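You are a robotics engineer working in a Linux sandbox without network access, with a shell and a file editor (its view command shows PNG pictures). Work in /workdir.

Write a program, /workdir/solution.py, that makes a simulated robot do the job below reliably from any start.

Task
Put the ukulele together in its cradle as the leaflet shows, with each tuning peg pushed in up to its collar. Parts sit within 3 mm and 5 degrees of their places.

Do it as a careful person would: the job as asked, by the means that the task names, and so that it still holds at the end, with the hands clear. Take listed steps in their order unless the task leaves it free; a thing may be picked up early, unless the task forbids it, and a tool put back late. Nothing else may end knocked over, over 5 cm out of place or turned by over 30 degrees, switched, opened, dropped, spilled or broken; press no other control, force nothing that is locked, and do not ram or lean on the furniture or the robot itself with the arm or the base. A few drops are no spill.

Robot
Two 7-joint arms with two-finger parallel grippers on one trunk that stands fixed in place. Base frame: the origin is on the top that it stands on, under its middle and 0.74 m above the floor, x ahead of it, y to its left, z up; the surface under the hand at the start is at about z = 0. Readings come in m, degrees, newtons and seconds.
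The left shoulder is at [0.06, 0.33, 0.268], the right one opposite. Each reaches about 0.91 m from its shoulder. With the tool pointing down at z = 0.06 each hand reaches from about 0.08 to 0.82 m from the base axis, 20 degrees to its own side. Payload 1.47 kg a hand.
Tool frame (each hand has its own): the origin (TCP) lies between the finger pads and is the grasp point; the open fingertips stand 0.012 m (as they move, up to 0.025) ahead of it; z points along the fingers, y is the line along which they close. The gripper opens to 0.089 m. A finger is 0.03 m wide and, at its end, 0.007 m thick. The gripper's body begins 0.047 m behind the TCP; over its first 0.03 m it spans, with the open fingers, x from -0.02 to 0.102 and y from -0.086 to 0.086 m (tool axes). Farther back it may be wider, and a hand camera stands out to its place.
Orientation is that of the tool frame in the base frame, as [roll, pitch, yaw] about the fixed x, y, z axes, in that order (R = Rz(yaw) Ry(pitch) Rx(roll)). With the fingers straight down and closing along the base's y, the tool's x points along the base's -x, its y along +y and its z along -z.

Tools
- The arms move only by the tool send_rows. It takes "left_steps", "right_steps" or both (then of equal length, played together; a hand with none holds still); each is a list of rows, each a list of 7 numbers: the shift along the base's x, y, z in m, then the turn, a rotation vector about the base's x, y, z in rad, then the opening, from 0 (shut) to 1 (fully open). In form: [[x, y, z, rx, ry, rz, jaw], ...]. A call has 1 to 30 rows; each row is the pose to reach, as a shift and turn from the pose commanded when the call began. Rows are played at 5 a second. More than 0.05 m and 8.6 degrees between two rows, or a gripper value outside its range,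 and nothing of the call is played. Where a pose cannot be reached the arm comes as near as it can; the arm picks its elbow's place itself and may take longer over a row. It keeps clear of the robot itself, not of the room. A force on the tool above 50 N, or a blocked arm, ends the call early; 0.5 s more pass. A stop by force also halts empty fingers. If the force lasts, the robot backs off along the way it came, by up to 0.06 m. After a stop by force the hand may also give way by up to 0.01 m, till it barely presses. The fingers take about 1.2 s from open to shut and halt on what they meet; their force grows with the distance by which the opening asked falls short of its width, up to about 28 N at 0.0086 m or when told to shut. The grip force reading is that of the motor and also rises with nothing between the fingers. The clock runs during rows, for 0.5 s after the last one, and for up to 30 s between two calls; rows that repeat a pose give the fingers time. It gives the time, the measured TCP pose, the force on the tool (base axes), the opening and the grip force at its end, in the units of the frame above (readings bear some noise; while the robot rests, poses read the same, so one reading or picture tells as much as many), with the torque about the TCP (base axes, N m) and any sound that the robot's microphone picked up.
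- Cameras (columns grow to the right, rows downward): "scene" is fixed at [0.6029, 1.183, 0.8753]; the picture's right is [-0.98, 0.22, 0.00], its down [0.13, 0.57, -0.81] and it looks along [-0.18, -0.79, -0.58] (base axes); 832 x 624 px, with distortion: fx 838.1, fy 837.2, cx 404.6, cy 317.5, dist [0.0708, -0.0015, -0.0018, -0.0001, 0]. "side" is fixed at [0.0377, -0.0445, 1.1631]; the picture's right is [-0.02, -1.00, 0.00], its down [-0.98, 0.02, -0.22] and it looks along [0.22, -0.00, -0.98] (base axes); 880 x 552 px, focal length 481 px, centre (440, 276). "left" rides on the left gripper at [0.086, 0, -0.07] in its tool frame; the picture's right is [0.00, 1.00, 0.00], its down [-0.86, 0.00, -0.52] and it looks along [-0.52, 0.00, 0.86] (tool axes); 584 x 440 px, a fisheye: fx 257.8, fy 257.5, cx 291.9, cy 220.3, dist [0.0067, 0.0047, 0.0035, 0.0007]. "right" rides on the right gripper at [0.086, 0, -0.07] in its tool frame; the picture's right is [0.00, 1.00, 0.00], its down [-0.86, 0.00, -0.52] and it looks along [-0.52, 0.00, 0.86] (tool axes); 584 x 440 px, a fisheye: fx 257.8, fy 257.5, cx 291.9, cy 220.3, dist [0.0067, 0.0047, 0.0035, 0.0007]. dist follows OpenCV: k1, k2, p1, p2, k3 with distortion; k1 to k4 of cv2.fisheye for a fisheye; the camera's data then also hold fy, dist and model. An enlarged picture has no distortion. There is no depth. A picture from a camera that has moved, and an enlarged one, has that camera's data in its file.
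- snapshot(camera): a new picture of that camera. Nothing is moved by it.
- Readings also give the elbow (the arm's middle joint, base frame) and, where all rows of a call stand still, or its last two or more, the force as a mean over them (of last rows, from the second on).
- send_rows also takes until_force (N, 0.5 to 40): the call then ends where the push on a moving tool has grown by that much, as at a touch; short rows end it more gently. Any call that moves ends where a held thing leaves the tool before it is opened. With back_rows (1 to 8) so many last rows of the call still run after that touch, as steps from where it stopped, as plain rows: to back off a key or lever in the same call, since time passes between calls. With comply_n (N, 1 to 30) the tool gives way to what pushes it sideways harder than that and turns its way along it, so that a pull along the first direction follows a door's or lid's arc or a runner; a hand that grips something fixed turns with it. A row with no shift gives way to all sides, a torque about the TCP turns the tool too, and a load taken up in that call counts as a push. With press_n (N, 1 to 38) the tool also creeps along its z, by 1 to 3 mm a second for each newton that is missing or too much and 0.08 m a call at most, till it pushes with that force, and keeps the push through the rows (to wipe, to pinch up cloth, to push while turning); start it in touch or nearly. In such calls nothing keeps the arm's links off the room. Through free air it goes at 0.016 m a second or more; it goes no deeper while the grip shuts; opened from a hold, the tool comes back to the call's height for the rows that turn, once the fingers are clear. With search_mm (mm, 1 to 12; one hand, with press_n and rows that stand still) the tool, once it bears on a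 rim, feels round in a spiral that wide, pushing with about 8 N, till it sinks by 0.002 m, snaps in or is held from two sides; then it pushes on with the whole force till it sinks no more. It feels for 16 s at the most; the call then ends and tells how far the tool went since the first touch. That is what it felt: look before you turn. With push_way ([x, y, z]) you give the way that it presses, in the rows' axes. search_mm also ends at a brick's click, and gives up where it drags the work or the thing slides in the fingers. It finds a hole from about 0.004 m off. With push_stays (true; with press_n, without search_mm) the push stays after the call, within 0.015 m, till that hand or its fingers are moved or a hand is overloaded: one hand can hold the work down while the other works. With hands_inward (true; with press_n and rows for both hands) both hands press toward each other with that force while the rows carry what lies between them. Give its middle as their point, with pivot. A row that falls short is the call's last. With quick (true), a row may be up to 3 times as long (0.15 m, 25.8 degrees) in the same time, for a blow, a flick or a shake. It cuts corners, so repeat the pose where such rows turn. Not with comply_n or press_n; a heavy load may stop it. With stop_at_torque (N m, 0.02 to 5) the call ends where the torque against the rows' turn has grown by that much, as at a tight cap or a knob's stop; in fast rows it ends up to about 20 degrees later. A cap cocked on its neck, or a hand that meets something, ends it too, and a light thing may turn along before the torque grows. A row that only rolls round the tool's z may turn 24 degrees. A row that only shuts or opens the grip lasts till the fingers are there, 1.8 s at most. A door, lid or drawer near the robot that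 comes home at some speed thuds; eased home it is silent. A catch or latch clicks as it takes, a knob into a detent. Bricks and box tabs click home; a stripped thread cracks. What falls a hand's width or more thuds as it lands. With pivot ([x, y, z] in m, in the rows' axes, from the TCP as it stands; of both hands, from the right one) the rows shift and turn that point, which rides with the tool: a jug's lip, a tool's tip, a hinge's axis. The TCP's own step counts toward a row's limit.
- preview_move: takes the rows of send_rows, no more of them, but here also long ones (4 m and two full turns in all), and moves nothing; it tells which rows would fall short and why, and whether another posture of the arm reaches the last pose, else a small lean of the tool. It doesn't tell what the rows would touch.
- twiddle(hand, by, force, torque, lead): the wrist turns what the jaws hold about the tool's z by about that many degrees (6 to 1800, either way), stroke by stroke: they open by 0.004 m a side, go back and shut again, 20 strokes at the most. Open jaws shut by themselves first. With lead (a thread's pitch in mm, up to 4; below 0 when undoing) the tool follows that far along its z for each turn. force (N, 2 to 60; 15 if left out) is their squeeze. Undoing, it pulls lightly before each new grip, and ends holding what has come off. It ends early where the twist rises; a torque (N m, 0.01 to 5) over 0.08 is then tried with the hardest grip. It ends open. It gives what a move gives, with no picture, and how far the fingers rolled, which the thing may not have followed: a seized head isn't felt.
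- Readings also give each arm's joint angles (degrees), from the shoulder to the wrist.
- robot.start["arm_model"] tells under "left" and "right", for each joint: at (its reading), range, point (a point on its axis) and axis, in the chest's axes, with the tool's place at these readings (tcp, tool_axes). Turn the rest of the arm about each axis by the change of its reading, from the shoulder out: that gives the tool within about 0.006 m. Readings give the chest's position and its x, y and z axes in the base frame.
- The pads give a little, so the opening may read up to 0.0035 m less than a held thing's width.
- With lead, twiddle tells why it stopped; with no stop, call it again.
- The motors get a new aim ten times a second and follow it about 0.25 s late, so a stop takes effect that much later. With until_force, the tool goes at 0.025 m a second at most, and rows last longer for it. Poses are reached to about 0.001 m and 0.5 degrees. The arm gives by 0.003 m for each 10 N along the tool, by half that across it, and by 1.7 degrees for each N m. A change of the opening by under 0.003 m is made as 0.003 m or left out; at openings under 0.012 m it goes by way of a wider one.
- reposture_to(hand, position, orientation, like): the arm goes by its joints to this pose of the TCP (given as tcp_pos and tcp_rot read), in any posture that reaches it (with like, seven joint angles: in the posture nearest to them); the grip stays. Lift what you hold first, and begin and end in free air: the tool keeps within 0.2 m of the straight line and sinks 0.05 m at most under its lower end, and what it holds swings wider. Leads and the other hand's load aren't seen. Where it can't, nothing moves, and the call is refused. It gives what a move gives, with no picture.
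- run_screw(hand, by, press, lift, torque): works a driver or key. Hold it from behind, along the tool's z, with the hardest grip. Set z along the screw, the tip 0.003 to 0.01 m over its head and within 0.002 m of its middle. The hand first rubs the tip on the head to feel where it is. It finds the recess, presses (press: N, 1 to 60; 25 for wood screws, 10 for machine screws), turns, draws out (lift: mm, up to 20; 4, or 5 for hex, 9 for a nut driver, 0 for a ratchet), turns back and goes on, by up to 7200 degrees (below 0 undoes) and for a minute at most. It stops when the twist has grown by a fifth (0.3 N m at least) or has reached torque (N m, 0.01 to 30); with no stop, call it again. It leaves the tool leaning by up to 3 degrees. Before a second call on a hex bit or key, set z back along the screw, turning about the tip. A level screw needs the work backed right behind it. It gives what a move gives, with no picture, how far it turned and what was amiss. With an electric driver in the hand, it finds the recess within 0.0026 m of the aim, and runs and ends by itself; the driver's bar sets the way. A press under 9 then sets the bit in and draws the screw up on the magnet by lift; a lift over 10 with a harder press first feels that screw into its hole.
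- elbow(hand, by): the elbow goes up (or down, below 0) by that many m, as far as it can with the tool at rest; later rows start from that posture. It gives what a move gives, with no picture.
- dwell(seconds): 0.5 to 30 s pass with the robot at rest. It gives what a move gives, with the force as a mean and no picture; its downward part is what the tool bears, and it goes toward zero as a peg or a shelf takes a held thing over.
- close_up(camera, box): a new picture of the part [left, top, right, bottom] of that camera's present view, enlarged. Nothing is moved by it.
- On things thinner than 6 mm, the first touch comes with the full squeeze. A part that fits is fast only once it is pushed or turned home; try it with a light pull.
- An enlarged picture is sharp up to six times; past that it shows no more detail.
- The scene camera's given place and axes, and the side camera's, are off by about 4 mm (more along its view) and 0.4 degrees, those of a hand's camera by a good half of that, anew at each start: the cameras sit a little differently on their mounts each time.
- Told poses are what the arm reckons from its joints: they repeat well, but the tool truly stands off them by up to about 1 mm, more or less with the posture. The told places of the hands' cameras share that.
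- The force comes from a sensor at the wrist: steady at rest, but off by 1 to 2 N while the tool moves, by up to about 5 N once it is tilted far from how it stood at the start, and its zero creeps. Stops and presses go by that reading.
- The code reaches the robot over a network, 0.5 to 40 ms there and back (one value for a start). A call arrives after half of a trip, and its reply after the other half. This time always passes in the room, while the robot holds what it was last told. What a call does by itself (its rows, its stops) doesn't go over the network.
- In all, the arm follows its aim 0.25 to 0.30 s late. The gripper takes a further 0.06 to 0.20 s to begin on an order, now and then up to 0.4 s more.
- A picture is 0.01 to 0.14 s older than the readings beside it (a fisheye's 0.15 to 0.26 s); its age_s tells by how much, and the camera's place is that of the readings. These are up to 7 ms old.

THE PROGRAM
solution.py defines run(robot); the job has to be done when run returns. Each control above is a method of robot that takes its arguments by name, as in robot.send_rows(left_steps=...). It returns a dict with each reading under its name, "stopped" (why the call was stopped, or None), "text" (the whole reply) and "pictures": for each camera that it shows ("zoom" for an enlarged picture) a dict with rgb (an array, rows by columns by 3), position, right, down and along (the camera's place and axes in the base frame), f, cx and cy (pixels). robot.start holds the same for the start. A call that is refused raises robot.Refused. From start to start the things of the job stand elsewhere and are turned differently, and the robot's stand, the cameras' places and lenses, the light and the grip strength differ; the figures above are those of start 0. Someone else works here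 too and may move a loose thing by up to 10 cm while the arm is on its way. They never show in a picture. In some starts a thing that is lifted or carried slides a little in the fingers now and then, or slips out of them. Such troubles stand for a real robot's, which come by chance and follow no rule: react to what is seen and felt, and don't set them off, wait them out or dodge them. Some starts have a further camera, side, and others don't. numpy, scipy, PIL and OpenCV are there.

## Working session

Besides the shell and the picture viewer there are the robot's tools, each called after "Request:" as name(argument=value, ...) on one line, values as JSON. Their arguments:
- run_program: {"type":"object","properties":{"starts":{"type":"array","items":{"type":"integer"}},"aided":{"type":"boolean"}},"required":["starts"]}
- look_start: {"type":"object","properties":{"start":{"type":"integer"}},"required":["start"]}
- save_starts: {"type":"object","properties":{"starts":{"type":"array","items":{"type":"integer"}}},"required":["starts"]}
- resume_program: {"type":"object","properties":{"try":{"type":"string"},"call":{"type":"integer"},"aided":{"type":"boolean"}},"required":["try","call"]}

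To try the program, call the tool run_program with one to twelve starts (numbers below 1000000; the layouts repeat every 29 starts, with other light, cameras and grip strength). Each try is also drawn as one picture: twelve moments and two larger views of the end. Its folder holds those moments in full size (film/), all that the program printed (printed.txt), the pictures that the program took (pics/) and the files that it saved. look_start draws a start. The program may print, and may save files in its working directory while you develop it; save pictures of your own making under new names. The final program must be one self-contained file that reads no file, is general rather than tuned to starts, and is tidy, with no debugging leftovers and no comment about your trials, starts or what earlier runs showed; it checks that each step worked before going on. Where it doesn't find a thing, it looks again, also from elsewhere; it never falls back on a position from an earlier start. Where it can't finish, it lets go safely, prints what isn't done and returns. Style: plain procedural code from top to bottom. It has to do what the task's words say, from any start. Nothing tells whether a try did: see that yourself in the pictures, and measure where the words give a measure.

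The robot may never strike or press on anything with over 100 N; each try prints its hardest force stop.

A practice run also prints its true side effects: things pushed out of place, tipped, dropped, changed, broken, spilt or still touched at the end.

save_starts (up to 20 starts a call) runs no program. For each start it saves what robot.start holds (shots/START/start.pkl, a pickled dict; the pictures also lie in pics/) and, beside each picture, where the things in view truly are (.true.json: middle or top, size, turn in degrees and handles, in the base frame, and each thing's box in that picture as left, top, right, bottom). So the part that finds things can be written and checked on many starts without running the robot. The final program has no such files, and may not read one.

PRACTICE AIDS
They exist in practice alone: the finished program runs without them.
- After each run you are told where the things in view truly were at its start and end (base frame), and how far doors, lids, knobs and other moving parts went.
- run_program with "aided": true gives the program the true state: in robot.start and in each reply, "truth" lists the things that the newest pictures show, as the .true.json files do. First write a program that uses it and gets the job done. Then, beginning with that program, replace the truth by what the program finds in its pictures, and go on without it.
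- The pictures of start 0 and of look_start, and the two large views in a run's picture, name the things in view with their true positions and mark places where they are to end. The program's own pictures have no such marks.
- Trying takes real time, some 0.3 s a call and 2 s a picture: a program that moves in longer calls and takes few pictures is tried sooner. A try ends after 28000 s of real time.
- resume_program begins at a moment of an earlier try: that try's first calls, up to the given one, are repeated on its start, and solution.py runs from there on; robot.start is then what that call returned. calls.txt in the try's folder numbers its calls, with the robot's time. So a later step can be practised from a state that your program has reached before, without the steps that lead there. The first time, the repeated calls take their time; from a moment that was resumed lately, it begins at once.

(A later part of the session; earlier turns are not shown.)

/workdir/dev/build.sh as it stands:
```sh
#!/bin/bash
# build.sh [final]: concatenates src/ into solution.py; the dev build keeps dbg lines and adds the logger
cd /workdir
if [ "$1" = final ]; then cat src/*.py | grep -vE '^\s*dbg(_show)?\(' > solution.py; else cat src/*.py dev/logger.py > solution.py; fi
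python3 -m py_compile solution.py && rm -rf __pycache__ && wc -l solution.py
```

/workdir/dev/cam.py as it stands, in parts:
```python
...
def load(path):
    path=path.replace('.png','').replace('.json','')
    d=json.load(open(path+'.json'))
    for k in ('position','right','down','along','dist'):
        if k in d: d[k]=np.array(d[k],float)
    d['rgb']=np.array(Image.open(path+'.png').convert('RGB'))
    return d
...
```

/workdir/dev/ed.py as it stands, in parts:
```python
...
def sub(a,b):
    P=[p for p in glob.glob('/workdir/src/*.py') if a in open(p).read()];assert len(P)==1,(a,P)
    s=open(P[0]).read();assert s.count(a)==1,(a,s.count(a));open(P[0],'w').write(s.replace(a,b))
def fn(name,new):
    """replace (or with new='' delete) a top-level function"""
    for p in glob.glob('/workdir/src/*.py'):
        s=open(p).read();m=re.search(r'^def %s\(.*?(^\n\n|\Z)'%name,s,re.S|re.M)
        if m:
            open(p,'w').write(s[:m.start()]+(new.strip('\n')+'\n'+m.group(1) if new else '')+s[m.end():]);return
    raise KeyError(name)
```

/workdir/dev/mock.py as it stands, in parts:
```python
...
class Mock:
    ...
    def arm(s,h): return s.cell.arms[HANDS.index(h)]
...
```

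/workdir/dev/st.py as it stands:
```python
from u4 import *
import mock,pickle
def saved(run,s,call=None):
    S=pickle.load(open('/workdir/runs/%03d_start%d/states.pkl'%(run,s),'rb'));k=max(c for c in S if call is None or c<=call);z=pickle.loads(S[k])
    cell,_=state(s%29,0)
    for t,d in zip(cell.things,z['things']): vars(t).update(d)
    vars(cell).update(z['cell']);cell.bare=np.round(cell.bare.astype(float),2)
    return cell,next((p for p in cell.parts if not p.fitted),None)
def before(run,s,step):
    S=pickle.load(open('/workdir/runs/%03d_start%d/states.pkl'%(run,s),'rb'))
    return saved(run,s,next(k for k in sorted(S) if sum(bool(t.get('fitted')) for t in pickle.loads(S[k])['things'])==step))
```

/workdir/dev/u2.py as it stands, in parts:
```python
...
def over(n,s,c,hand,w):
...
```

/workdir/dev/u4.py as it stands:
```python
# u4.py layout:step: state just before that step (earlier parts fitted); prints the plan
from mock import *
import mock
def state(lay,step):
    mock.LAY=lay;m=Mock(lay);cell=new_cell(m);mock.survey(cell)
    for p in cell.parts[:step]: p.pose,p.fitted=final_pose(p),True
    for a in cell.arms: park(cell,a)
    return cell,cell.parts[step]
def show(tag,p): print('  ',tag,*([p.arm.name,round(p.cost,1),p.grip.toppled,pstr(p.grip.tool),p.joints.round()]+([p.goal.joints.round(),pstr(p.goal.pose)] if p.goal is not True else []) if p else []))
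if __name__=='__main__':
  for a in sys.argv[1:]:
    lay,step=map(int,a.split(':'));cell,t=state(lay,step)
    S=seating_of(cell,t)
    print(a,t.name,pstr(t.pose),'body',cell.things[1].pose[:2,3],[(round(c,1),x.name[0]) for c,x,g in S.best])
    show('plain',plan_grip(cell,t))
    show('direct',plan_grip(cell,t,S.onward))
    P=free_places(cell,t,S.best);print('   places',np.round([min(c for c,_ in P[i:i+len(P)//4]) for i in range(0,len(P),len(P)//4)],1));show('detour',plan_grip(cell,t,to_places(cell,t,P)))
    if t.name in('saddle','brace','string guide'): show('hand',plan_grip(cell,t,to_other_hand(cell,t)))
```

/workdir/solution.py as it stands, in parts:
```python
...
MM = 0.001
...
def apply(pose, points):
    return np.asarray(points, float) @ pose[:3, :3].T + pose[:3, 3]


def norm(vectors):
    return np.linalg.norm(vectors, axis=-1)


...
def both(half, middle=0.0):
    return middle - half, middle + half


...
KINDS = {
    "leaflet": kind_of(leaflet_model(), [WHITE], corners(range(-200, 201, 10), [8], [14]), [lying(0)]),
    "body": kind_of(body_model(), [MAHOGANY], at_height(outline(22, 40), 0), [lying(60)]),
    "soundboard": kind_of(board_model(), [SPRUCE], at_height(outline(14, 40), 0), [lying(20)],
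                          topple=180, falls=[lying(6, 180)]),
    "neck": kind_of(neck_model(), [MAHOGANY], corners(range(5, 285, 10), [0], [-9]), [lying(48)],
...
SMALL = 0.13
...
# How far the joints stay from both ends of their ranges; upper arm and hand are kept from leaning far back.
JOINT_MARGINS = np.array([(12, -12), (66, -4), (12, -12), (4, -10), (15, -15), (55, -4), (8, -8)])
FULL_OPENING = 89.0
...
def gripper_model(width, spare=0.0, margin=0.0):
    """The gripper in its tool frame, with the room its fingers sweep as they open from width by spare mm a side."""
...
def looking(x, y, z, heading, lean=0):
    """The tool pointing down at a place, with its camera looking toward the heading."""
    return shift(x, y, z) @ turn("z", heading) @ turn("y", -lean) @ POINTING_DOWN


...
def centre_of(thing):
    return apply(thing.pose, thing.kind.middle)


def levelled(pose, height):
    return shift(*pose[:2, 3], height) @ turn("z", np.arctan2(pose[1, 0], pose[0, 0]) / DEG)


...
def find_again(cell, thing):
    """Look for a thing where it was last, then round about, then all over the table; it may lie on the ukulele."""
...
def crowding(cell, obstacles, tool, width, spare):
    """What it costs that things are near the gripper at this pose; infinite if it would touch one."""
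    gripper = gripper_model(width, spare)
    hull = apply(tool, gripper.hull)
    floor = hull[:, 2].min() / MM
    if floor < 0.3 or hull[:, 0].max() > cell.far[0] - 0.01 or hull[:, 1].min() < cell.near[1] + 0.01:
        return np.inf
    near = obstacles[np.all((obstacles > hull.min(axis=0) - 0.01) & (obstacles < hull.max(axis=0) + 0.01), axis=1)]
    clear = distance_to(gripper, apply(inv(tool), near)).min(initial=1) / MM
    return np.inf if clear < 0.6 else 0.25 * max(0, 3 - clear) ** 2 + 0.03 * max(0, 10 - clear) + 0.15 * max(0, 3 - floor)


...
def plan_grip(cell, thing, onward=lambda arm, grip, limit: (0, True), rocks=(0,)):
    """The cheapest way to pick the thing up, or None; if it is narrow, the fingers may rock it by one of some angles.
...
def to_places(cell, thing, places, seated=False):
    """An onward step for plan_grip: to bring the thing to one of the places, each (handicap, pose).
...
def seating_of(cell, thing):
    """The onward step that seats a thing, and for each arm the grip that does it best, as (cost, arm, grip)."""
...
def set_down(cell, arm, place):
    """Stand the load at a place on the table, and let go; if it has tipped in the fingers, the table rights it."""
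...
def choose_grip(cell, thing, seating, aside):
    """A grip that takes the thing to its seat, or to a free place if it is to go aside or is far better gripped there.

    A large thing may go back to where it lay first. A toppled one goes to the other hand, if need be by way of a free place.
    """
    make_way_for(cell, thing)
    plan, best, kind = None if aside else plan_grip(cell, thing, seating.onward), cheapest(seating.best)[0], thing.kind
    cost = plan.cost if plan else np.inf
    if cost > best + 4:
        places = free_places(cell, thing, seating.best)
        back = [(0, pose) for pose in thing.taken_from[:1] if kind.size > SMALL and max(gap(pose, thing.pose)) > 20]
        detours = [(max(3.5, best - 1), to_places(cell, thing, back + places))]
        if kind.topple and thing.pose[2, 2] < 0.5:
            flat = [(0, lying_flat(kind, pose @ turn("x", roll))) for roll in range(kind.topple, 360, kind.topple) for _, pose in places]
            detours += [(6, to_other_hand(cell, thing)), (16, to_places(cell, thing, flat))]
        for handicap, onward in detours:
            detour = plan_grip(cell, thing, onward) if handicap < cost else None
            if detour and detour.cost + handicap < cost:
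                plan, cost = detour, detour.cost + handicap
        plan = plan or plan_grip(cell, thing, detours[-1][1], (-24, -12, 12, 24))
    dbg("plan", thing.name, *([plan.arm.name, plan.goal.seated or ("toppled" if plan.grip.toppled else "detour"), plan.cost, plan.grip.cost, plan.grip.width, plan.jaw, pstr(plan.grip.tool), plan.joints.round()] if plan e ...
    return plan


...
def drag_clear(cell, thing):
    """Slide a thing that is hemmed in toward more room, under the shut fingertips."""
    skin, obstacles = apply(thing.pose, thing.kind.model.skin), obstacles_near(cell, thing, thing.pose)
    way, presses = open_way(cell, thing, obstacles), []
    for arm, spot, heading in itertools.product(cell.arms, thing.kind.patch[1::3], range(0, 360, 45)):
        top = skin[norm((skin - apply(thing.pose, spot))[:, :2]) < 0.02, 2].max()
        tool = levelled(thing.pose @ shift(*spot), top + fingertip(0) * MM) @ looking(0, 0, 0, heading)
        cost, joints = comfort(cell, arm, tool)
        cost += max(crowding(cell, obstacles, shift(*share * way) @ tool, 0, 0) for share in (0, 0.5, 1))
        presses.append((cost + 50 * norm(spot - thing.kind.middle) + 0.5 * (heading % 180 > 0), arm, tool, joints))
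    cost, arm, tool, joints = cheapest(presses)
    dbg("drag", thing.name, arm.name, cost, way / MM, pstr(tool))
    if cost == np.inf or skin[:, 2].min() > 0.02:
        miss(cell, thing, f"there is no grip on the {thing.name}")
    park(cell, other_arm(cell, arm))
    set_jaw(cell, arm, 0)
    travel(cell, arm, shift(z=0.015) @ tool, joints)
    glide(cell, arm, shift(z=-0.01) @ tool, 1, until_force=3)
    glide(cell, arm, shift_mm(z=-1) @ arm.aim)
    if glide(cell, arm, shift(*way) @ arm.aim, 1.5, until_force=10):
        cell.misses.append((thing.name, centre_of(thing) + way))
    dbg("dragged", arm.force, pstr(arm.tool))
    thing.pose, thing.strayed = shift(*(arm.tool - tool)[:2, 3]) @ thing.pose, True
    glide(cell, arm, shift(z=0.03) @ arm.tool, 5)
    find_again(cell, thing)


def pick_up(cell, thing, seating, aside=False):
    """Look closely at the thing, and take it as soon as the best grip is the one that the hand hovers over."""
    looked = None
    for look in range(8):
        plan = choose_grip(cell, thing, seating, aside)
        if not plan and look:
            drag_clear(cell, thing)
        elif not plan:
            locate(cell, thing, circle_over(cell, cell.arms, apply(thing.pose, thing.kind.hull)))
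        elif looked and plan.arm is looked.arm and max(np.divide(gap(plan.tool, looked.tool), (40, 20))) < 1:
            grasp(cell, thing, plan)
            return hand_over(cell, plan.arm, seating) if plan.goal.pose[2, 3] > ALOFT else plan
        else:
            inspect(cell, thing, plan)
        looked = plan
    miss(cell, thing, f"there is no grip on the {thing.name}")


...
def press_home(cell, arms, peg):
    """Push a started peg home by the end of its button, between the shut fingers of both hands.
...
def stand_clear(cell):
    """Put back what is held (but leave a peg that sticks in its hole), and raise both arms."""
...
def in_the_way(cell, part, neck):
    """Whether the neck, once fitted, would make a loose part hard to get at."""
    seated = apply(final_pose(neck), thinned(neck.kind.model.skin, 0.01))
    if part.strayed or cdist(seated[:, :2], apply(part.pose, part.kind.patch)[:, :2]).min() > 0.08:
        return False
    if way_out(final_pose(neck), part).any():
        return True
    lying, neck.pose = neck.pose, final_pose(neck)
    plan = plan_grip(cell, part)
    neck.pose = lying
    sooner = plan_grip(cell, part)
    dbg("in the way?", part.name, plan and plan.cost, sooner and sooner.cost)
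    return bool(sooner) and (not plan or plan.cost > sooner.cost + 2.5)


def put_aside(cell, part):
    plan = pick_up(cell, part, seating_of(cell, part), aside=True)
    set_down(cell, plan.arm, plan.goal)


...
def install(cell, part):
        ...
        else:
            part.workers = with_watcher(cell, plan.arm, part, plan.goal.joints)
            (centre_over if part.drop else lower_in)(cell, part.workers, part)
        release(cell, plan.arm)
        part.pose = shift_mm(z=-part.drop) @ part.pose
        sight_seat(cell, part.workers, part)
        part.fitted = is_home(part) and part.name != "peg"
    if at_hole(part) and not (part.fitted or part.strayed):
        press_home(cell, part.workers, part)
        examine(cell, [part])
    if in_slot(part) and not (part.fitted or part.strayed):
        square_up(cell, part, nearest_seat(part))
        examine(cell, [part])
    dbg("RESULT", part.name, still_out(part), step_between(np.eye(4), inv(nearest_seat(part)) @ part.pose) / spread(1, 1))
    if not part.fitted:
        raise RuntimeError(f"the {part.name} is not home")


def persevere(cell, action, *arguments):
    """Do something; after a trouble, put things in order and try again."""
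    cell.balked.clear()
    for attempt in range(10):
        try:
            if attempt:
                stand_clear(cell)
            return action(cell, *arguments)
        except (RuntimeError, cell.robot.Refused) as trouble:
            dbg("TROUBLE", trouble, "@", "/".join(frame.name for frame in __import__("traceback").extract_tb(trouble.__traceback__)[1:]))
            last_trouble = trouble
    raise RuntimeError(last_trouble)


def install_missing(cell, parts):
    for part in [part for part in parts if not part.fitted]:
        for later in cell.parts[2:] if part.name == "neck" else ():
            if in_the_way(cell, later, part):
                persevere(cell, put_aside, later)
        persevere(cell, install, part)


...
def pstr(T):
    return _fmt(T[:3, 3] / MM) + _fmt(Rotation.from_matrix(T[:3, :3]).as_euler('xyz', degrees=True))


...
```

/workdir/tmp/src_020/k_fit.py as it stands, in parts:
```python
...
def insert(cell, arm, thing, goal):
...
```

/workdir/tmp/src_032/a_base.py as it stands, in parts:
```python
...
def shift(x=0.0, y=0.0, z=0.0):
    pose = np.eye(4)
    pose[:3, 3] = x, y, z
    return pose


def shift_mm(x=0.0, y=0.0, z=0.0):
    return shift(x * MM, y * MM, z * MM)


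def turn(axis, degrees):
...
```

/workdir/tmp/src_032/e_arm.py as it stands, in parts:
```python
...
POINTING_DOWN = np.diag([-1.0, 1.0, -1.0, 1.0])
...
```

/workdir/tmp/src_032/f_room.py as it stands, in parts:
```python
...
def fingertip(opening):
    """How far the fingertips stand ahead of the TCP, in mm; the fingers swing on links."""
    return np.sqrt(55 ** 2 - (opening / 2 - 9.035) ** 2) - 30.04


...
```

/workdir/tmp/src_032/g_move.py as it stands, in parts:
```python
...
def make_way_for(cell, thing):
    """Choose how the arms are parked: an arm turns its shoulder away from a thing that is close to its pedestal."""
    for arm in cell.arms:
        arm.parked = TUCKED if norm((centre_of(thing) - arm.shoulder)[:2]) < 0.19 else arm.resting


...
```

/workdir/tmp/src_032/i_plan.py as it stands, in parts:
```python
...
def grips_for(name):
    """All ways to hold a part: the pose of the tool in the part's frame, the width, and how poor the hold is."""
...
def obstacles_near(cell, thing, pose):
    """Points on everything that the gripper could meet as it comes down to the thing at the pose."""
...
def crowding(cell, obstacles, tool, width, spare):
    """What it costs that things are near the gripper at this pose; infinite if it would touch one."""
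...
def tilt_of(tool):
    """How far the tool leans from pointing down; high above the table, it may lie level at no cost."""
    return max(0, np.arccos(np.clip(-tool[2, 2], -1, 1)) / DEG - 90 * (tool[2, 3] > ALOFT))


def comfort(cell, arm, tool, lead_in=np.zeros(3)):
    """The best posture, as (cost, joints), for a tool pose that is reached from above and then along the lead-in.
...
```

```bash
cd /workdir/dev; cat ed.py; python - <<'E'
import pickle
L=pickle.load(open('/workdir/runs/032_start242/log.pkl','rb'));print(L[0][2]['arm_model']['left']['range'])
E
cat ../src/h_survey.py | sed -n '/^def calibrate_cameras/,$p'; sed -n 1,60p ../src/h_survey.py
```

```text
import re,glob
def sub(a,b):
    P=[p for p in glob.glob('/workdir/src/*.py') if a in open(p).read()];assert len(P)==1,(a,P)
    s=open(P[0]).read();assert s.count(a)==1,(a,s.count(a));open(P[0],'w').write(s.replace(a,b))
def fn(name,new):
    """replace (or with new='' delete) a top-level function"""
    for p in glob.glob('/workdir/src/*.py'):
        s=open(p).read();m=re.search(r'^def %s\(.*?(^\n\n|\Z)'%name,s,re.S|re.M)
        if m:
            open(p,'w').write(s[:m.start()]+(new.strip('\n')+'\n'+m.group(1) if new else '')+s[m.end():]);return
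    raise KeyError(name)
[[-175.0, 175.0], [-116.0, 118.0], [-175.0, 175.0], [-3.0, 181.0], [-175.0, 175.0], [-95.0, 178.0], [-175.0, 175.0]]
def calibrate_cameras(cell, body):
    for arm in cell.arms[::-1]:
        views = circle_over(cell, [arm], apply(body.pose, body.kind.hull))
        arm.mount, seen = calibrate(BODY_ON_PLATE, body.pose, views)
        body.pose = body.home = levelled(seen, body.pose[2, 3])
        for view in cell.views:
            view.pose = view.told @ view.arm.mount
        score = edge_score(BODY_ON_PLATE, seen, views)
        dbg("calibrated", arm.name, score, pstr(arm.mount), pstr(seen))
        if score < 0.6:
            raise RuntimeError("the body is not where it seemed to be")


def could_rest(cell, kind, pose, screens):
    """Whether a thing could lie so: on the table or on something known, and not in the robot's stand or the leaflet."""
    middle, aloft = apply(pose, kind.middle), lowest(kind, pose) > 0.03
    barred = [(cell.stand, np.eye(4))] + [(each.kind.model, each.pose) for each in named(cell, "leaflet")]
    nearest, nearest_barred = (min((distance_to(model, apply(inv(place), middle)) for model, place in group), default=1)
                               for group in (screens, barred))
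    on_table = np.all((cell.near < middle[:2]) & (middle[:2] < cell.far))
    return on_table and -0.01 < nearest < (0.03 if aloft else np.inf) and nearest_barred > (0.03 if aloft else 0.002)


def find(cell, things, views, fallen=False, least=0.35):
    """Give each of some like things a place where the views show such a thing; doubtful places get a closer look."""
    first, kind, screens = things[0], things[0].kind, screens_for(cell, *things)

    def rated(score, pose):
        return 0.1 * min(misses_at(cell, first.name, apply(pose, kind.middle)), 2.5) - score, pose

    found = search(kind, views, screens, fallen)
    found, checked = by_cost(rated(score, pose) for score, pose in found if could_rest(cell, kind, pose, screens)), []
    dbg("found", first.name, [(round(float(-cost), 2), (apply(pose, kind.middle) / MM).round().tolist()) for cost, pose in found[:len(things) + 2]])
    for cost, pose in found[:len(things) + 3]:
        if first.host and -0.6 < cost < -0.15 and sum(other < -0.6 for other, _ in checked) < len(things):
            with contextlib.suppress(RuntimeError):
                close = circle_over(cell, cell.arms, apply(pose, kind.hull))
                seen = resting_pose(kind, pose, close, screens)
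                cost, pose = rated(seen.score * colour_score(kind, seen.pose, close) ** 0.2, seen.pose)
                dbg("closer", seen.score, -cost, pstr(pose))
                dbg_show("closer", close, kind.model, pose, screens)
        if all(norm(apply(pose - other, kind.middle)) > 0.01 for _, other in checked):
            checked.append((cost, pose))
    for thing, (cost, pose) in zip(things, by_cost(checked)):
        if -cost > least:
            thing.pose, thing.strayed = pose if thing.host else levelled(pose, kind.lies[0][2, 3]), False
            guess = guess_of(kind.model, thing.pose, spread(2, 3) if thing.host else spread((3, 3, 0.2), (0.1, 0.1, 2)))
            thing.pose = fit([guess], views_of(centre_of(thing), views, ())[:5] or views, screens, 3)[0].pose


def survey(cell):
    """Look over the whole table, calibrate the hand cameras on the body, and note where everything lies."""
    sweep(cell)
    measure_table(cell)
    dbg("table", cell.near, cell.far)
    for name in KINDS:
        things, views = [thing for thing in cell.things if thing.name == name], cell.views
        for rack in named(cell, "rack") if name == "peg" else ():
            views = circle_over(cell, cell.arms, apply(rack.pose, rack.kind.hull * 1.3))
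        find(cell, things, views)
        if name == "body":
            calibrate_cameras(cell, *things)


def find_again(cell, thing):
    """Look for a thing where it was last, then round about, then all over the table; it may lie on the ukulele."""
    if thing.pose is not None:
        around = centre_of(thing) * [1, 1, 0] + corners(both(0.12), both(0.12), [0])
        views = circle_over(cell, cell.arms, around)
        seen, = refit([guess_of(thing.kind.model, thing.pose, spread(3, 4))], views, screens_for(cell, thing))
        dbg("still there?", seen.score, gap(seen.pose, thing.pose))
        if seen.score > SURE + 0.1 * misses_at(cell, thing.name, centre_of(thing)):
            thing.pose, thing.strayed = seen.pose, False
        else:
            find(cell, [thing], views, fallen=True, least=SURE)
    if thing.strayed:
        sweep(cell)
        find(cell, [thing], list(cell.views), fallen=True)
    if thing.strayed:
        raise RuntimeError(f"the {thing.name} is nowhere to be seen")


def miss(cell, thing, message):
    """Note that a thing is not where it was thought to be, and give up the present attempt."""
    thing.strayed = True
    cell.misses.append((thing.name, centre_of(thing)))
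    raise RuntimeError(message)


def misses_at(cell, name, point):
    return sum(other == name and norm(place - point) < 0.015 for other, place in cell.misses)


# ---------------------------------------------------------------- the survey

LOOKOUTS = {"left": [(0.42, 0.1, 180), (0.24, 0.08, 150), (0.3, 0.14, 60), (0.42, 0.42, 180)],
            "right": [(0.45, -0.12, 180), (0.24, -0.1, 210), (0.17, -0.06, 100), (0.52, -0.34, 180), (0.3, -0.42, 160)]}


def named(cell, name):
    return [thing for thing in cell.things if thing.name == name and not thing.strayed]


def screens_for(cell, *subjects):
    """The models and poses of all known things but the subjects."""
    screens = [(thing.kind.model, thing.pose) for thing in cell.things
               if not thing.strayed and all(thing is not each for each in subjects)]
    return screens + [(CRADLE, body.home @ shift_mm(z=-1.5)) for body in named(cell, "body") if body.home is not None]


def centre_of(thing):
    return apply(thing.pose, thing.kind.middle)


def levelled(pose, height):
    return shift(*pose[:2, 3], height) @ turn("z", np.arctan2(pose[1, 0], pose[0, 0]) / DEG)


def table_shows(views, points):
    """For each view and point, how much the picture looks like bare table there; not a number if it is out of view."""
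    shares = []
    for view in views:
        spots = pixels(view, points)
        alike = likeness(view, colours_at(view.image, spots[None])[0], TABLE)
        shares.append(np.where(in_picture(view, spots) & (spots[:, 1] < 0.93 * len(view.image)), alike, np.nan))
    return np.array(shares)


def shown_bare(views, points):
    return np.nan_to_num(table_shows(views, points)).max(axis=0) >= 0.4


def measure_table(cell):
    """Note the bare parts of the table and its extent; walls stand along its far and right edges."""
    grid = np.array(corners(np.arange(-0.2, 1.0, 0.01), np.arange(-0.9, 0.9, 0.01), [0]))
    shares = table_shows(cell.views, grid)
    bare = np.nansum(shares, axis=0) > 0.3 * np.isfinite(shares).sum(axis=0)
    bare = cv2.morphologyEx(bare.reshape(120, 180).astype(np.uint8), cv2.MORPH_OPEN, np.ones((5, 5))).ravel() > 0
    cell.near, cell.far = np.percentile(grid[bare, :2], [0.3, 99.7], axis=0)
    cell.bare = grid[np.all(np.isnan(shares), axis=0) < (np.nan_to_num(shares).max(axis=0) > 0.5) & bare]


def sweep(cell):
    """Take fresh views of the whole table."""
    cell.views = []
    for arm in cell.arms:
        park(cell, other_arm(cell, arm))
        for x, y, heading in LOOKOUTS[arm.name]:
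            travel(cell, arm, looking(x, y, 0.42, heading))
            cell.views.append(picture(cell, arm))


def circle_over(cell, arms, points):
```

```bash
cd /workdir/dev; cat > e1.py <<'E'
from ed import *
sub("np.array([(12, -12), (66, -4),","np.array([(35, -35), (66, -4),")
sub('''    """What it costs that things are near the gripper at this pose; infinite if it would touch one."""
''','''    """What it costs that things are near the gripper at this pose; infinite if it would touch one.

    The robot may refuse a pose in which the gripper, were it wide open, would come close to a pedestal.
    """
''')
sub('''    return np.inf if clear < 0.6 else 0.25 * max(0, 3 - clear) ** 2 + 0.03 * max(0, 10 - clear) + 0.15 * max(0, 3 - floor)
''','''    wide = cdist(apply(tool, gripper_model(FULL_OPENING).hull)[:, :2], [arm.shoulder[:2] for arm in cell.arms]).min()
    cost = 0.25 * max(0, 3 - clear) ** 2 + 0.03 * max(0, 10 - clear) + 0.15 * max(0, 3 - floor) + 6 * (wide < 0.064)
    return cost if clear > 0.6 else np.inf
''')
sub('''take it as soon as the best grip is the one that the hand hovers over."""
    looked = None
''','''take it as soon as the best grip is the one that the hand hovers over.

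    If there is no grip on it where it lies, or several have failed there, it is slid elsewhere first.
    """
    looked = None
    if sum(norm((pose[:3, 3] - centre_of(thing))[:2]) < 0.06 for _, pose, _ in cell.balked) > 2 + 2 * (thing.kind.size > SMALL):
        cell.balked.clear()
        drag_clear(cell, thing)
''')
sub("if part.strayed or cdist(seated","if cdist(seated")
fn('put_aside','''
def put_aside(cell, part, neck):
    if part.strayed:
        find_again(cell, part)
    if in_the_way(cell, part, neck):
        plan = pick_up(cell, part, seating_of(cell, part), aside=True)
        set_down(cell, plan.arm, plan.goal)
''')
sub('''            if in_the_way(cell, later, part):
                persevere(cell, put_aside, later)
''','''            with contextlib.suppress(RuntimeError):
                persevere(cell, put_aside, later, part)
''')
sub("            if attempt:\n","            if attempt or any(arm.load for arm in cell.arms):\n")
sub('''        press_home(cell, part.workers, part)
''','''        press_home(cell, part.workers, part)
        stand_clear(cell)
''')
E
python e1.py && ./build.sh && python - <<'E'
import sys;sys.path.insert(0,'/workdir')
import solution as s
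for k,v in s.KINDS.items(): print(k,round(v.size,3))
E
cat mk.sh; cat > u33.py <<'E'
from st import *
cell,t=saved(32,242,182)
print(t.name,pstr(t.pose))
S=seating_of(cell,t);choose_grip(cell,t,S,False)
try: drag_clear(cell,t)
except Exception as e: print('X',repr(e))
print(pstr(t.pose));choose_grip(cell,t,S,False)
E
timeout 500 python u33.py 2>&1 | tail -20 | cut -c1-260
```

```text
2484 solution.py
leaflet 0.42
body 0.239
soundboard 0.24
neck 0.305
fretboard 0.202
rack 0.14
holder 0.119
rosette 0.058
bridge 0.072
brace 0.128
peg 0.055
saddle 0.039
string guide 0.036
#!/bin/bash
cd /workdir/dev; (python3 mock.py 0 "$@" & python3 mock.py 1 "$@"; wait) > /workdir/tmp/mock.txt 2>&1; grep -vE "^The uku|^Stopped" /workdir/tmp/mock.txt | sort -n | cut -c1-230 | tail -40
brace [168.25, -415.79, 13.24][2.07, -0.11, 65.68]
X RuntimeError('there is no grip on the brace')
[168.25, -415.79, 13.24][2.07, -0.11, 65.68]
```

```bash
cd /workdir/dev; cat > u33.py <<'E'
from st import *
cell,t=saved(32,242,182)
t.pose=shift(0.171,-0.4184,0.016)@turn('z',66)
make_way_for(cell,t)
S=seating_of(cell,t);show('plan',choose_grip(cell,t,S,False))
obstacles=obstacles_near(cell,t,t.pose)
for arm in cell.arms:
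  for x in (-30,0,30):
    for heading in (0,90,180,270):
        out=[]
        for ax,lean in (('x',0),('x',15),('x',-15),('y',15),('y',-15),('y',30),('y',-30)):
            tool=t.pose@shift_mm(x)@turn('z',heading)@turn(ax,lean)@POINTING_DOWN@shift_mm(z=-fingertip(0))
            out.append('%4.1f/%4.1f'%(comfort(cell,arm,tool)[0],crowding(cell,obstacles,tool,0,0)))
        print(arm.name,x,heading,*out)
for arm in cell.arms:
  for g in grips_for('brace'):
    for tw in t.kind.twins:
        tool=t.pose@tw@g.tool
        if tilt_of(tool)<50:
            c=comfort(cell,arm,tool)[0];k=crowding(cell,obstacles,tool,g.width+4,0)
            if c+k+g.cost<13.5: print(arm.name,pstr(g.tool),round(c,1),round(k,1),round(g.cost,1))
E
timeout 500 python u33.py 2>&1 | tail -60 | cut -c1-200
```

```text
left [3.24, 0.0, 18.54][180.0, 15.0, 180.0] 3.2 6.1 3.0
left [-3.24, 0.0, 18.54][180.0, -15.0, 180.0] 3.1 6.1 3.0
left [-3.24, 0.0, 18.54][180.0, 15.0, -0.0] 3.2 6.1 3.0
left [3.24, -0.0, 18.54][180.0, -15.0, -0.0] 3.1 6.1 3.0
left [10.47, 0.0, 16.61][180.0, -45.0, 180.0] 1.9 6.0 3.1
left [-10.47, 0.0, 16.61][180.0, -45.0, -0.0] 1.9 6.0 3.1
left [-37.07, 0.0, 18.39][180.0, 15.0, 180.0] 2.0 6.1 3.2
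left [-37.07, 0.0, 18.39][180.0, -15.0, -0.0] 2.0 6.1 3.2
left [37.07, 0.0, 18.39][180.0, -15.0, 180.0] 2.0 6.1 3.2
left [37.07, -0.0, 18.39][180.0, 15.0, -0.0] 2.0 6.1 3.2
left [-3.74, 0.0, 18.48][180.0, 30.0, 180.0] 2.2 6.1 3.2
left [3.74, 0.0, 18.48][180.0, -30.0, 180.0] 2.2 6.1 3.2
left [3.74, -0.0, 18.48][180.0, 30.0, -0.0] 2.2 6.1 3.2
left [-3.74, 0.0, 18.48][180.0, -30.0, -0.0] 2.2 6.1 3.2
left [-43.83, 0.0, 15.95][180.0, 30.0, 180.0] 1.4 6.0 3.3
left [-16.17, 0.0, 15.95][180.0, -30.0, 180.0] 2.5 6.1 3.3
left [-16.17, -0.0, 15.95][180.0, 30.0, -0.0] 2.5 6.1 3.3
left [-43.83, 0.0, 15.95][180.0, -30.0, -0.0] 1.4 6.0 3.3
left [16.17, 0.0, 15.95][180.0, 30.0, 180.0] 2.5 6.1 3.3
left [43.83, 0.0, 15.95][180.0, -30.0, 180.0] 1.4 6.0 3.3
left [43.83, -0.0, 15.95][180.0, 30.0, -0.0] 1.4 6.0 3.3
left [16.17, 0.0, 15.95][180.0, -30.0, -0.0] 2.5 6.1 3.3
left [-32.24, 0.0, 19.68][180.0, 15.0, 180.0] 2.1 6.1 3.4
left [-32.24, 0.0, 19.68][180.0, -15.0, -0.0] 2.1 6.1 3.4
left [32.24, 0.0, 19.68][180.0, -15.0, 180.0] 2.1 6.1 3.4
left [32.24, -0.0, 19.68][180.0, 15.0, -0.0] 2.1 6.1 3.4
left [-41.9, 0.0, 17.09][180.0, 15.0, 180.0] 1.9 6.1 3.4
left [-41.9, 0.0, 17.09][180.0, -15.0, -0.0] 1.9 6.1 3.4
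left [41.9, 0.0, 17.09][180.0, -15.0, 180.0] 1.9 6.1 3.4
left [41.9, -0.0, 17.09][180.0, 15.0, -0.0] 1.9 6.1 3.4
left [-39.5, 0.0, 18.45][180.0, 30.0, 180.0] 1.5 6.0 3.5
left [-20.5, 0.0, 18.45][180.0, -30.0, 180.0] 2.5 6.1 3.5
left [-20.5, -0.0, 18.45][180.0, 30.0, -0.0] 2.5 6.1 3.5
left [-39.5, 0.0, 18.45][180.0, -30.0, -0.0] 1.5 6.0 3.5
left [20.5, 0.0, 18.45][180.0, 30.0, 180.0] 2.5 6.1 3.5
left [39.5, 0.0, 18.45][180.0, -30.0, 180.0] 1.5 6.0 3.5
left [39.5, -0.0, 18.45][180.0, 30.0, -0.0] 1.5 6.0 3.5
left [20.5, 0.0, 18.45][180.0, -30.0, -0.0] 2.5 6.1 3.5
left [-48.16, 0.0, 13.45][180.0, 30.0, 180.0] 1.4 6.4 3.5
left [-11.84, 0.0, 13.45][180.0, -30.0, 180.0] 2.6 6.5 3.5
left [-11.84, -0.0, 13.45][180.0, 30.0, -0.0] 2.6 6.5 3.5
left [-48.16, 0.0, 13.45][180.0, -30.0, -0.0] 1.4 6.4 3.5
left [11.84, 0.0, 13.45][180.0, 30.0, 180.0] 2.6 6.5 3.5
left [48.16, 0.0, 13.45][180.0, -30.0, 180.0] 1.4 6.4 3.5
left [48.16, -0.0, 13.45][180.0, 30.0, -0.0] 1.4 6.4 3.5
left [11.84, 0.0, 13.45][180.0, -30.0, -0.0] 2.6 6.5 3.5
left [4.57, 0.0, 14.08][180.0, 30.0, 180.0] 2.4 6.4 3.6
left [-4.57, 0.0, 14.08][180.0, -30.0, 180.0] 2.4 6.4 3.6
left [-4.57, 0.0, 14.08][180.0, 30.0, -0.0] 2.4 6.4 3.6
left [4.57, -0.0, 14.08][180.0, -30.0, -0.0] 2.4 6.4 3.6
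left [0.43, 0.0, 13.64][180.0, -45.0, 180.0] 2.1 6.3 3.6
left [-0.43, 0.0, 13.64][180.0, -45.0, -0.0] 2.1 6.3 3.6
left [2.58, 0.0, 17.53][180.0, 30.0, 180.0] 2.4 6.1 3.9
left [-2.58, 0.0, 17.53][180.0, -30.0, 180.0] 2.4 6.1 3.9
left [-2.58, 0.0, 17.53][180.0, 30.0, -0.0] 2.4 6.1 3.9
left [2.58, -0.0, 17.53][180.0, -30.0, -0.0] 2.4 6.1 3.9
left [-21.71, 0.0, 15.07][180.0, 15.0, 180.0] 2.4 6.1 4.0
left [21.71, 0.0, 15.07][180.0, -15.0, 180.0] 2.4 6.1 4.0
left [21.71, -0.0, 15.07][180.0, 15.0, -0.0] 2.4 6.1 4.0
left [-21.71, 0.0, 15.07][180.0, -15.0, -0.0] 2.4 6.1 4.0
```

```bash
cd /workdir/dev; sed -i 's/if c+k+g.cost<13.5: print/if c+k+g.cost<13.5 and k<6 and tw[0,0]>0: print/' u33.py; timeout 500 python u33.py 2>&1 | grep -v "right.* inf/.* inf/.* inf/.* inf/.* inf/.* inf/.* inf/" | head -36 | cut -c1-200
```

```text
   plan left 13.6 False [5.62, -0.0, 12.97][180.0, 15.0, -0.0] [ 70.  66.  19.  54. -11.  50. 148.] [ 22.  -9.  -8. 154.   3.  50.  12.] [319.82, 249.86, 60.64][0.0, 0.0, -0.24]
left -30 0  inf/ inf  inf/ inf  inf/ inf  inf/ inf  inf/ inf  2.5/ 6.1  inf/ inf
left -30 90  inf/ 0.0  inf/ 0.1  inf/ inf  inf/ inf  inf/ inf  inf/ inf  inf/ inf
left -30 180  inf/ 0.0  inf/ inf  inf/ inf  inf/ inf  inf/ 6.1  inf/ inf  2.5/ 6.1
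left -30 270  inf/ inf  inf/ inf  inf/ inf  inf/ inf  inf/ inf  inf/ inf  inf/ inf
left 0 0  inf/ inf  inf/ inf  inf/ inf  2.6/ 6.1  inf/ inf  2.1/ 6.1  inf/ inf
left 0 90  inf/ 0.1  inf/ 0.2  inf/ inf  inf/ inf  inf/ 0.0  inf/ inf  inf/ inf
left 0 180  inf/ 6.1  inf/ inf  inf/ 0.0  inf/ inf  2.7/ 6.1  inf/ inf  2.1/ 6.1
left 0 270  inf/ inf  inf/ inf  inf/ inf  inf/ inf  inf/ inf  inf/ inf  inf/ inf
left 30 0  inf/ 6.1  inf/ 0.0  inf/ inf  2.1/ 6.1  inf/ inf  1.5/ 6.0  inf/ inf
left 30 90  inf/ 0.2  inf/ 0.2  inf/ 0.2  inf/ inf  inf/ 0.0  inf/ inf  inf/ 0.0
left 30 180  inf/ 6.1  inf/ inf  inf/ 0.0  inf/ 6.0  2.1/ 6.1  inf/ inf  1.5/ 6.0
left 30 270  inf/ inf  inf/ inf  inf/ inf  inf/ inf  inf/ inf  inf/ 0.1  inf/ inf
right 30 90  inf/ 0.2  inf/ 0.2  inf/ 0.2  inf/ inf  inf/ 0.0  inf/ inf  3.6/ 0.0
right 30 270  inf/ inf  inf/ inf  inf/ inf  inf/ inf  inf/ inf  5.3/ 0.1  inf/ inf
```

```bash
cd /workdir/dev; cat > e1.py <<'E'
from ed import *
sub("6 * (wide < 0.064)","7 * (wide < 0.064)")
sub('''        detours = [(max(3.5, best - 1), to_places(cell, thing, back + places))]
''','''        detours = [(4, seating.onward, both(12))] * (not aside) + [(max(3.5, best - 1), to_places(cell, thing, back + places))]
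''')
sub('''        for handicap, onward in detours:
            detour = plan_grip(cell, thing, onward) if handicap < cost else None
''','''        for handicap, *particulars in detours:
            detour = plan_grip(cell, thing, *particulars) if handicap < cost else None
''')
sub('''    for arm, spot, heading in itertools.product(cell.arms, thing.kind.patch[1::3], range(0, 360, 45)):
''','''    for arm, spot, heading, lean in itertools.product(cell.arms, thing.kind.patch[1::3], range(0, 360, 45), (0, -1, 1)):
''')
sub('''        tool = levelled(thing.pose @ shift(*spot), top + fingertip(0) * MM) @ looking(0, 0, 0, heading)
''','''        tool = levelled(thing.pose @ shift(*spot), top) @ looking(0, 0, 0, heading, 25 * lean) @ shift_mm(15 * lean, 0, -fingertip(0))
''')
sub("0.5 * (heading % 180 > 0), arm","0.5 * (heading % 180 > 0) + 3 * abs(lean), arm")
E
python e1.py && ./build.sh; cat > u33.py <<'E'
from st import *
for l in (-1,1):
    T=looking(0,0,0,0,25*l)@shift_mm(15*l,0,-fingertip(0));P=apply(T,gripper_model(0).hull);print(P[P[:,2].argmin()])
cell,t=saved(32,242,182)
t.pose=shift(0.171,-0.4184,0.016)@turn('z',66)
make_way_for(cell,t)
S=seating_of(cell,t);p=choose_grip(cell,t,S,False);show('plan',p);print(pstr(p.tool))
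import solution
solution.dbg=print
try: drag_clear(cell,t)
except Exception as e: print('X',repr(e))
print(pstr(t.pose))
E
timeout 500 python u33.py 2>&1 | tail -20 | cut -c1-260; sed -n 1,200p mock.py | cut -c1-170 | grep -n "dbg\|import" 
```

```text
2484 solution.py
[ 0.02718923 -0.007      -0.01267855]
[-0.02718923 -0.007      -0.01267855]
   plan left 7.0 False [36.42, -0.0, 15.96][180.0, 15.0, -0.0] [ 66.  68.  19.  49.   1.  61. 140.] [ 39.  -5. -26. 148.   2.  51.  12.] [319.82, 249.86, 60.64][0.0, 0.0, -0.24]
[190.36, -387.16, 31.43][-167.59, 14.66, 69.19]
[187.27, -381.86, 16.0][0.0, 0.0, 66.0]
2:from t7 import *
3:from tab import truth
5:import time,traceback,warnings;warnings.simplefilter('ignore')
8:def dbg(*a):
15:def dbg_show(*a): pass
67:    from scipy.spatial import cKDTree
```

```bash
cd /workdir/dev; python - <<'E'
from ed import *
sub("shift_mm(15 * lean, 0,","shift_mm(-15 * lean, 0,")
E
./build.sh; timeout 560 ./mk.sh 7 10 23 24
```

```text
2484 solution.py
7 107s 696 bra:l4 nec:l2 sou:l4 ros:r1 bri:r3 sad:r8 str:l4 fre:r3 peg:l3 peg:l*d4 peg:l4 /r7 peg:r6 peg:r*d8 peg:r5
10 126s 670 bra:l7 nec:r3 sou:l4 ros:r1 bri:l4 sad:l6 str:r4 fre:l4 peg:l4 peg:l3 peg:l5 peg:l*d5 peg:l3 /r5
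23 107s 695 bra:l3 nec:l2 sou:l3 ros:r1 bri:l5 sad:r5 str:l5 fre:r3 peg:l5 peg:r9 /l9 peg:r9 /l7 peg:l*d7 peg:l4 /r8 /r5
24 163s 753 bra:l6 bri:l*d4 nec:l2 sou:l3 ros:r1 bri:l4 sad:r5 str:l4 fre:l3 peg:r*d6 peg:l5 /r8 peg:r9 /l6 peg:r9 /l5 <the left arm has no clear way @ start_peg/stand_against/travel/fly/route/balk> peg:r9 /l5 peg:r*d14 peg:r5
```

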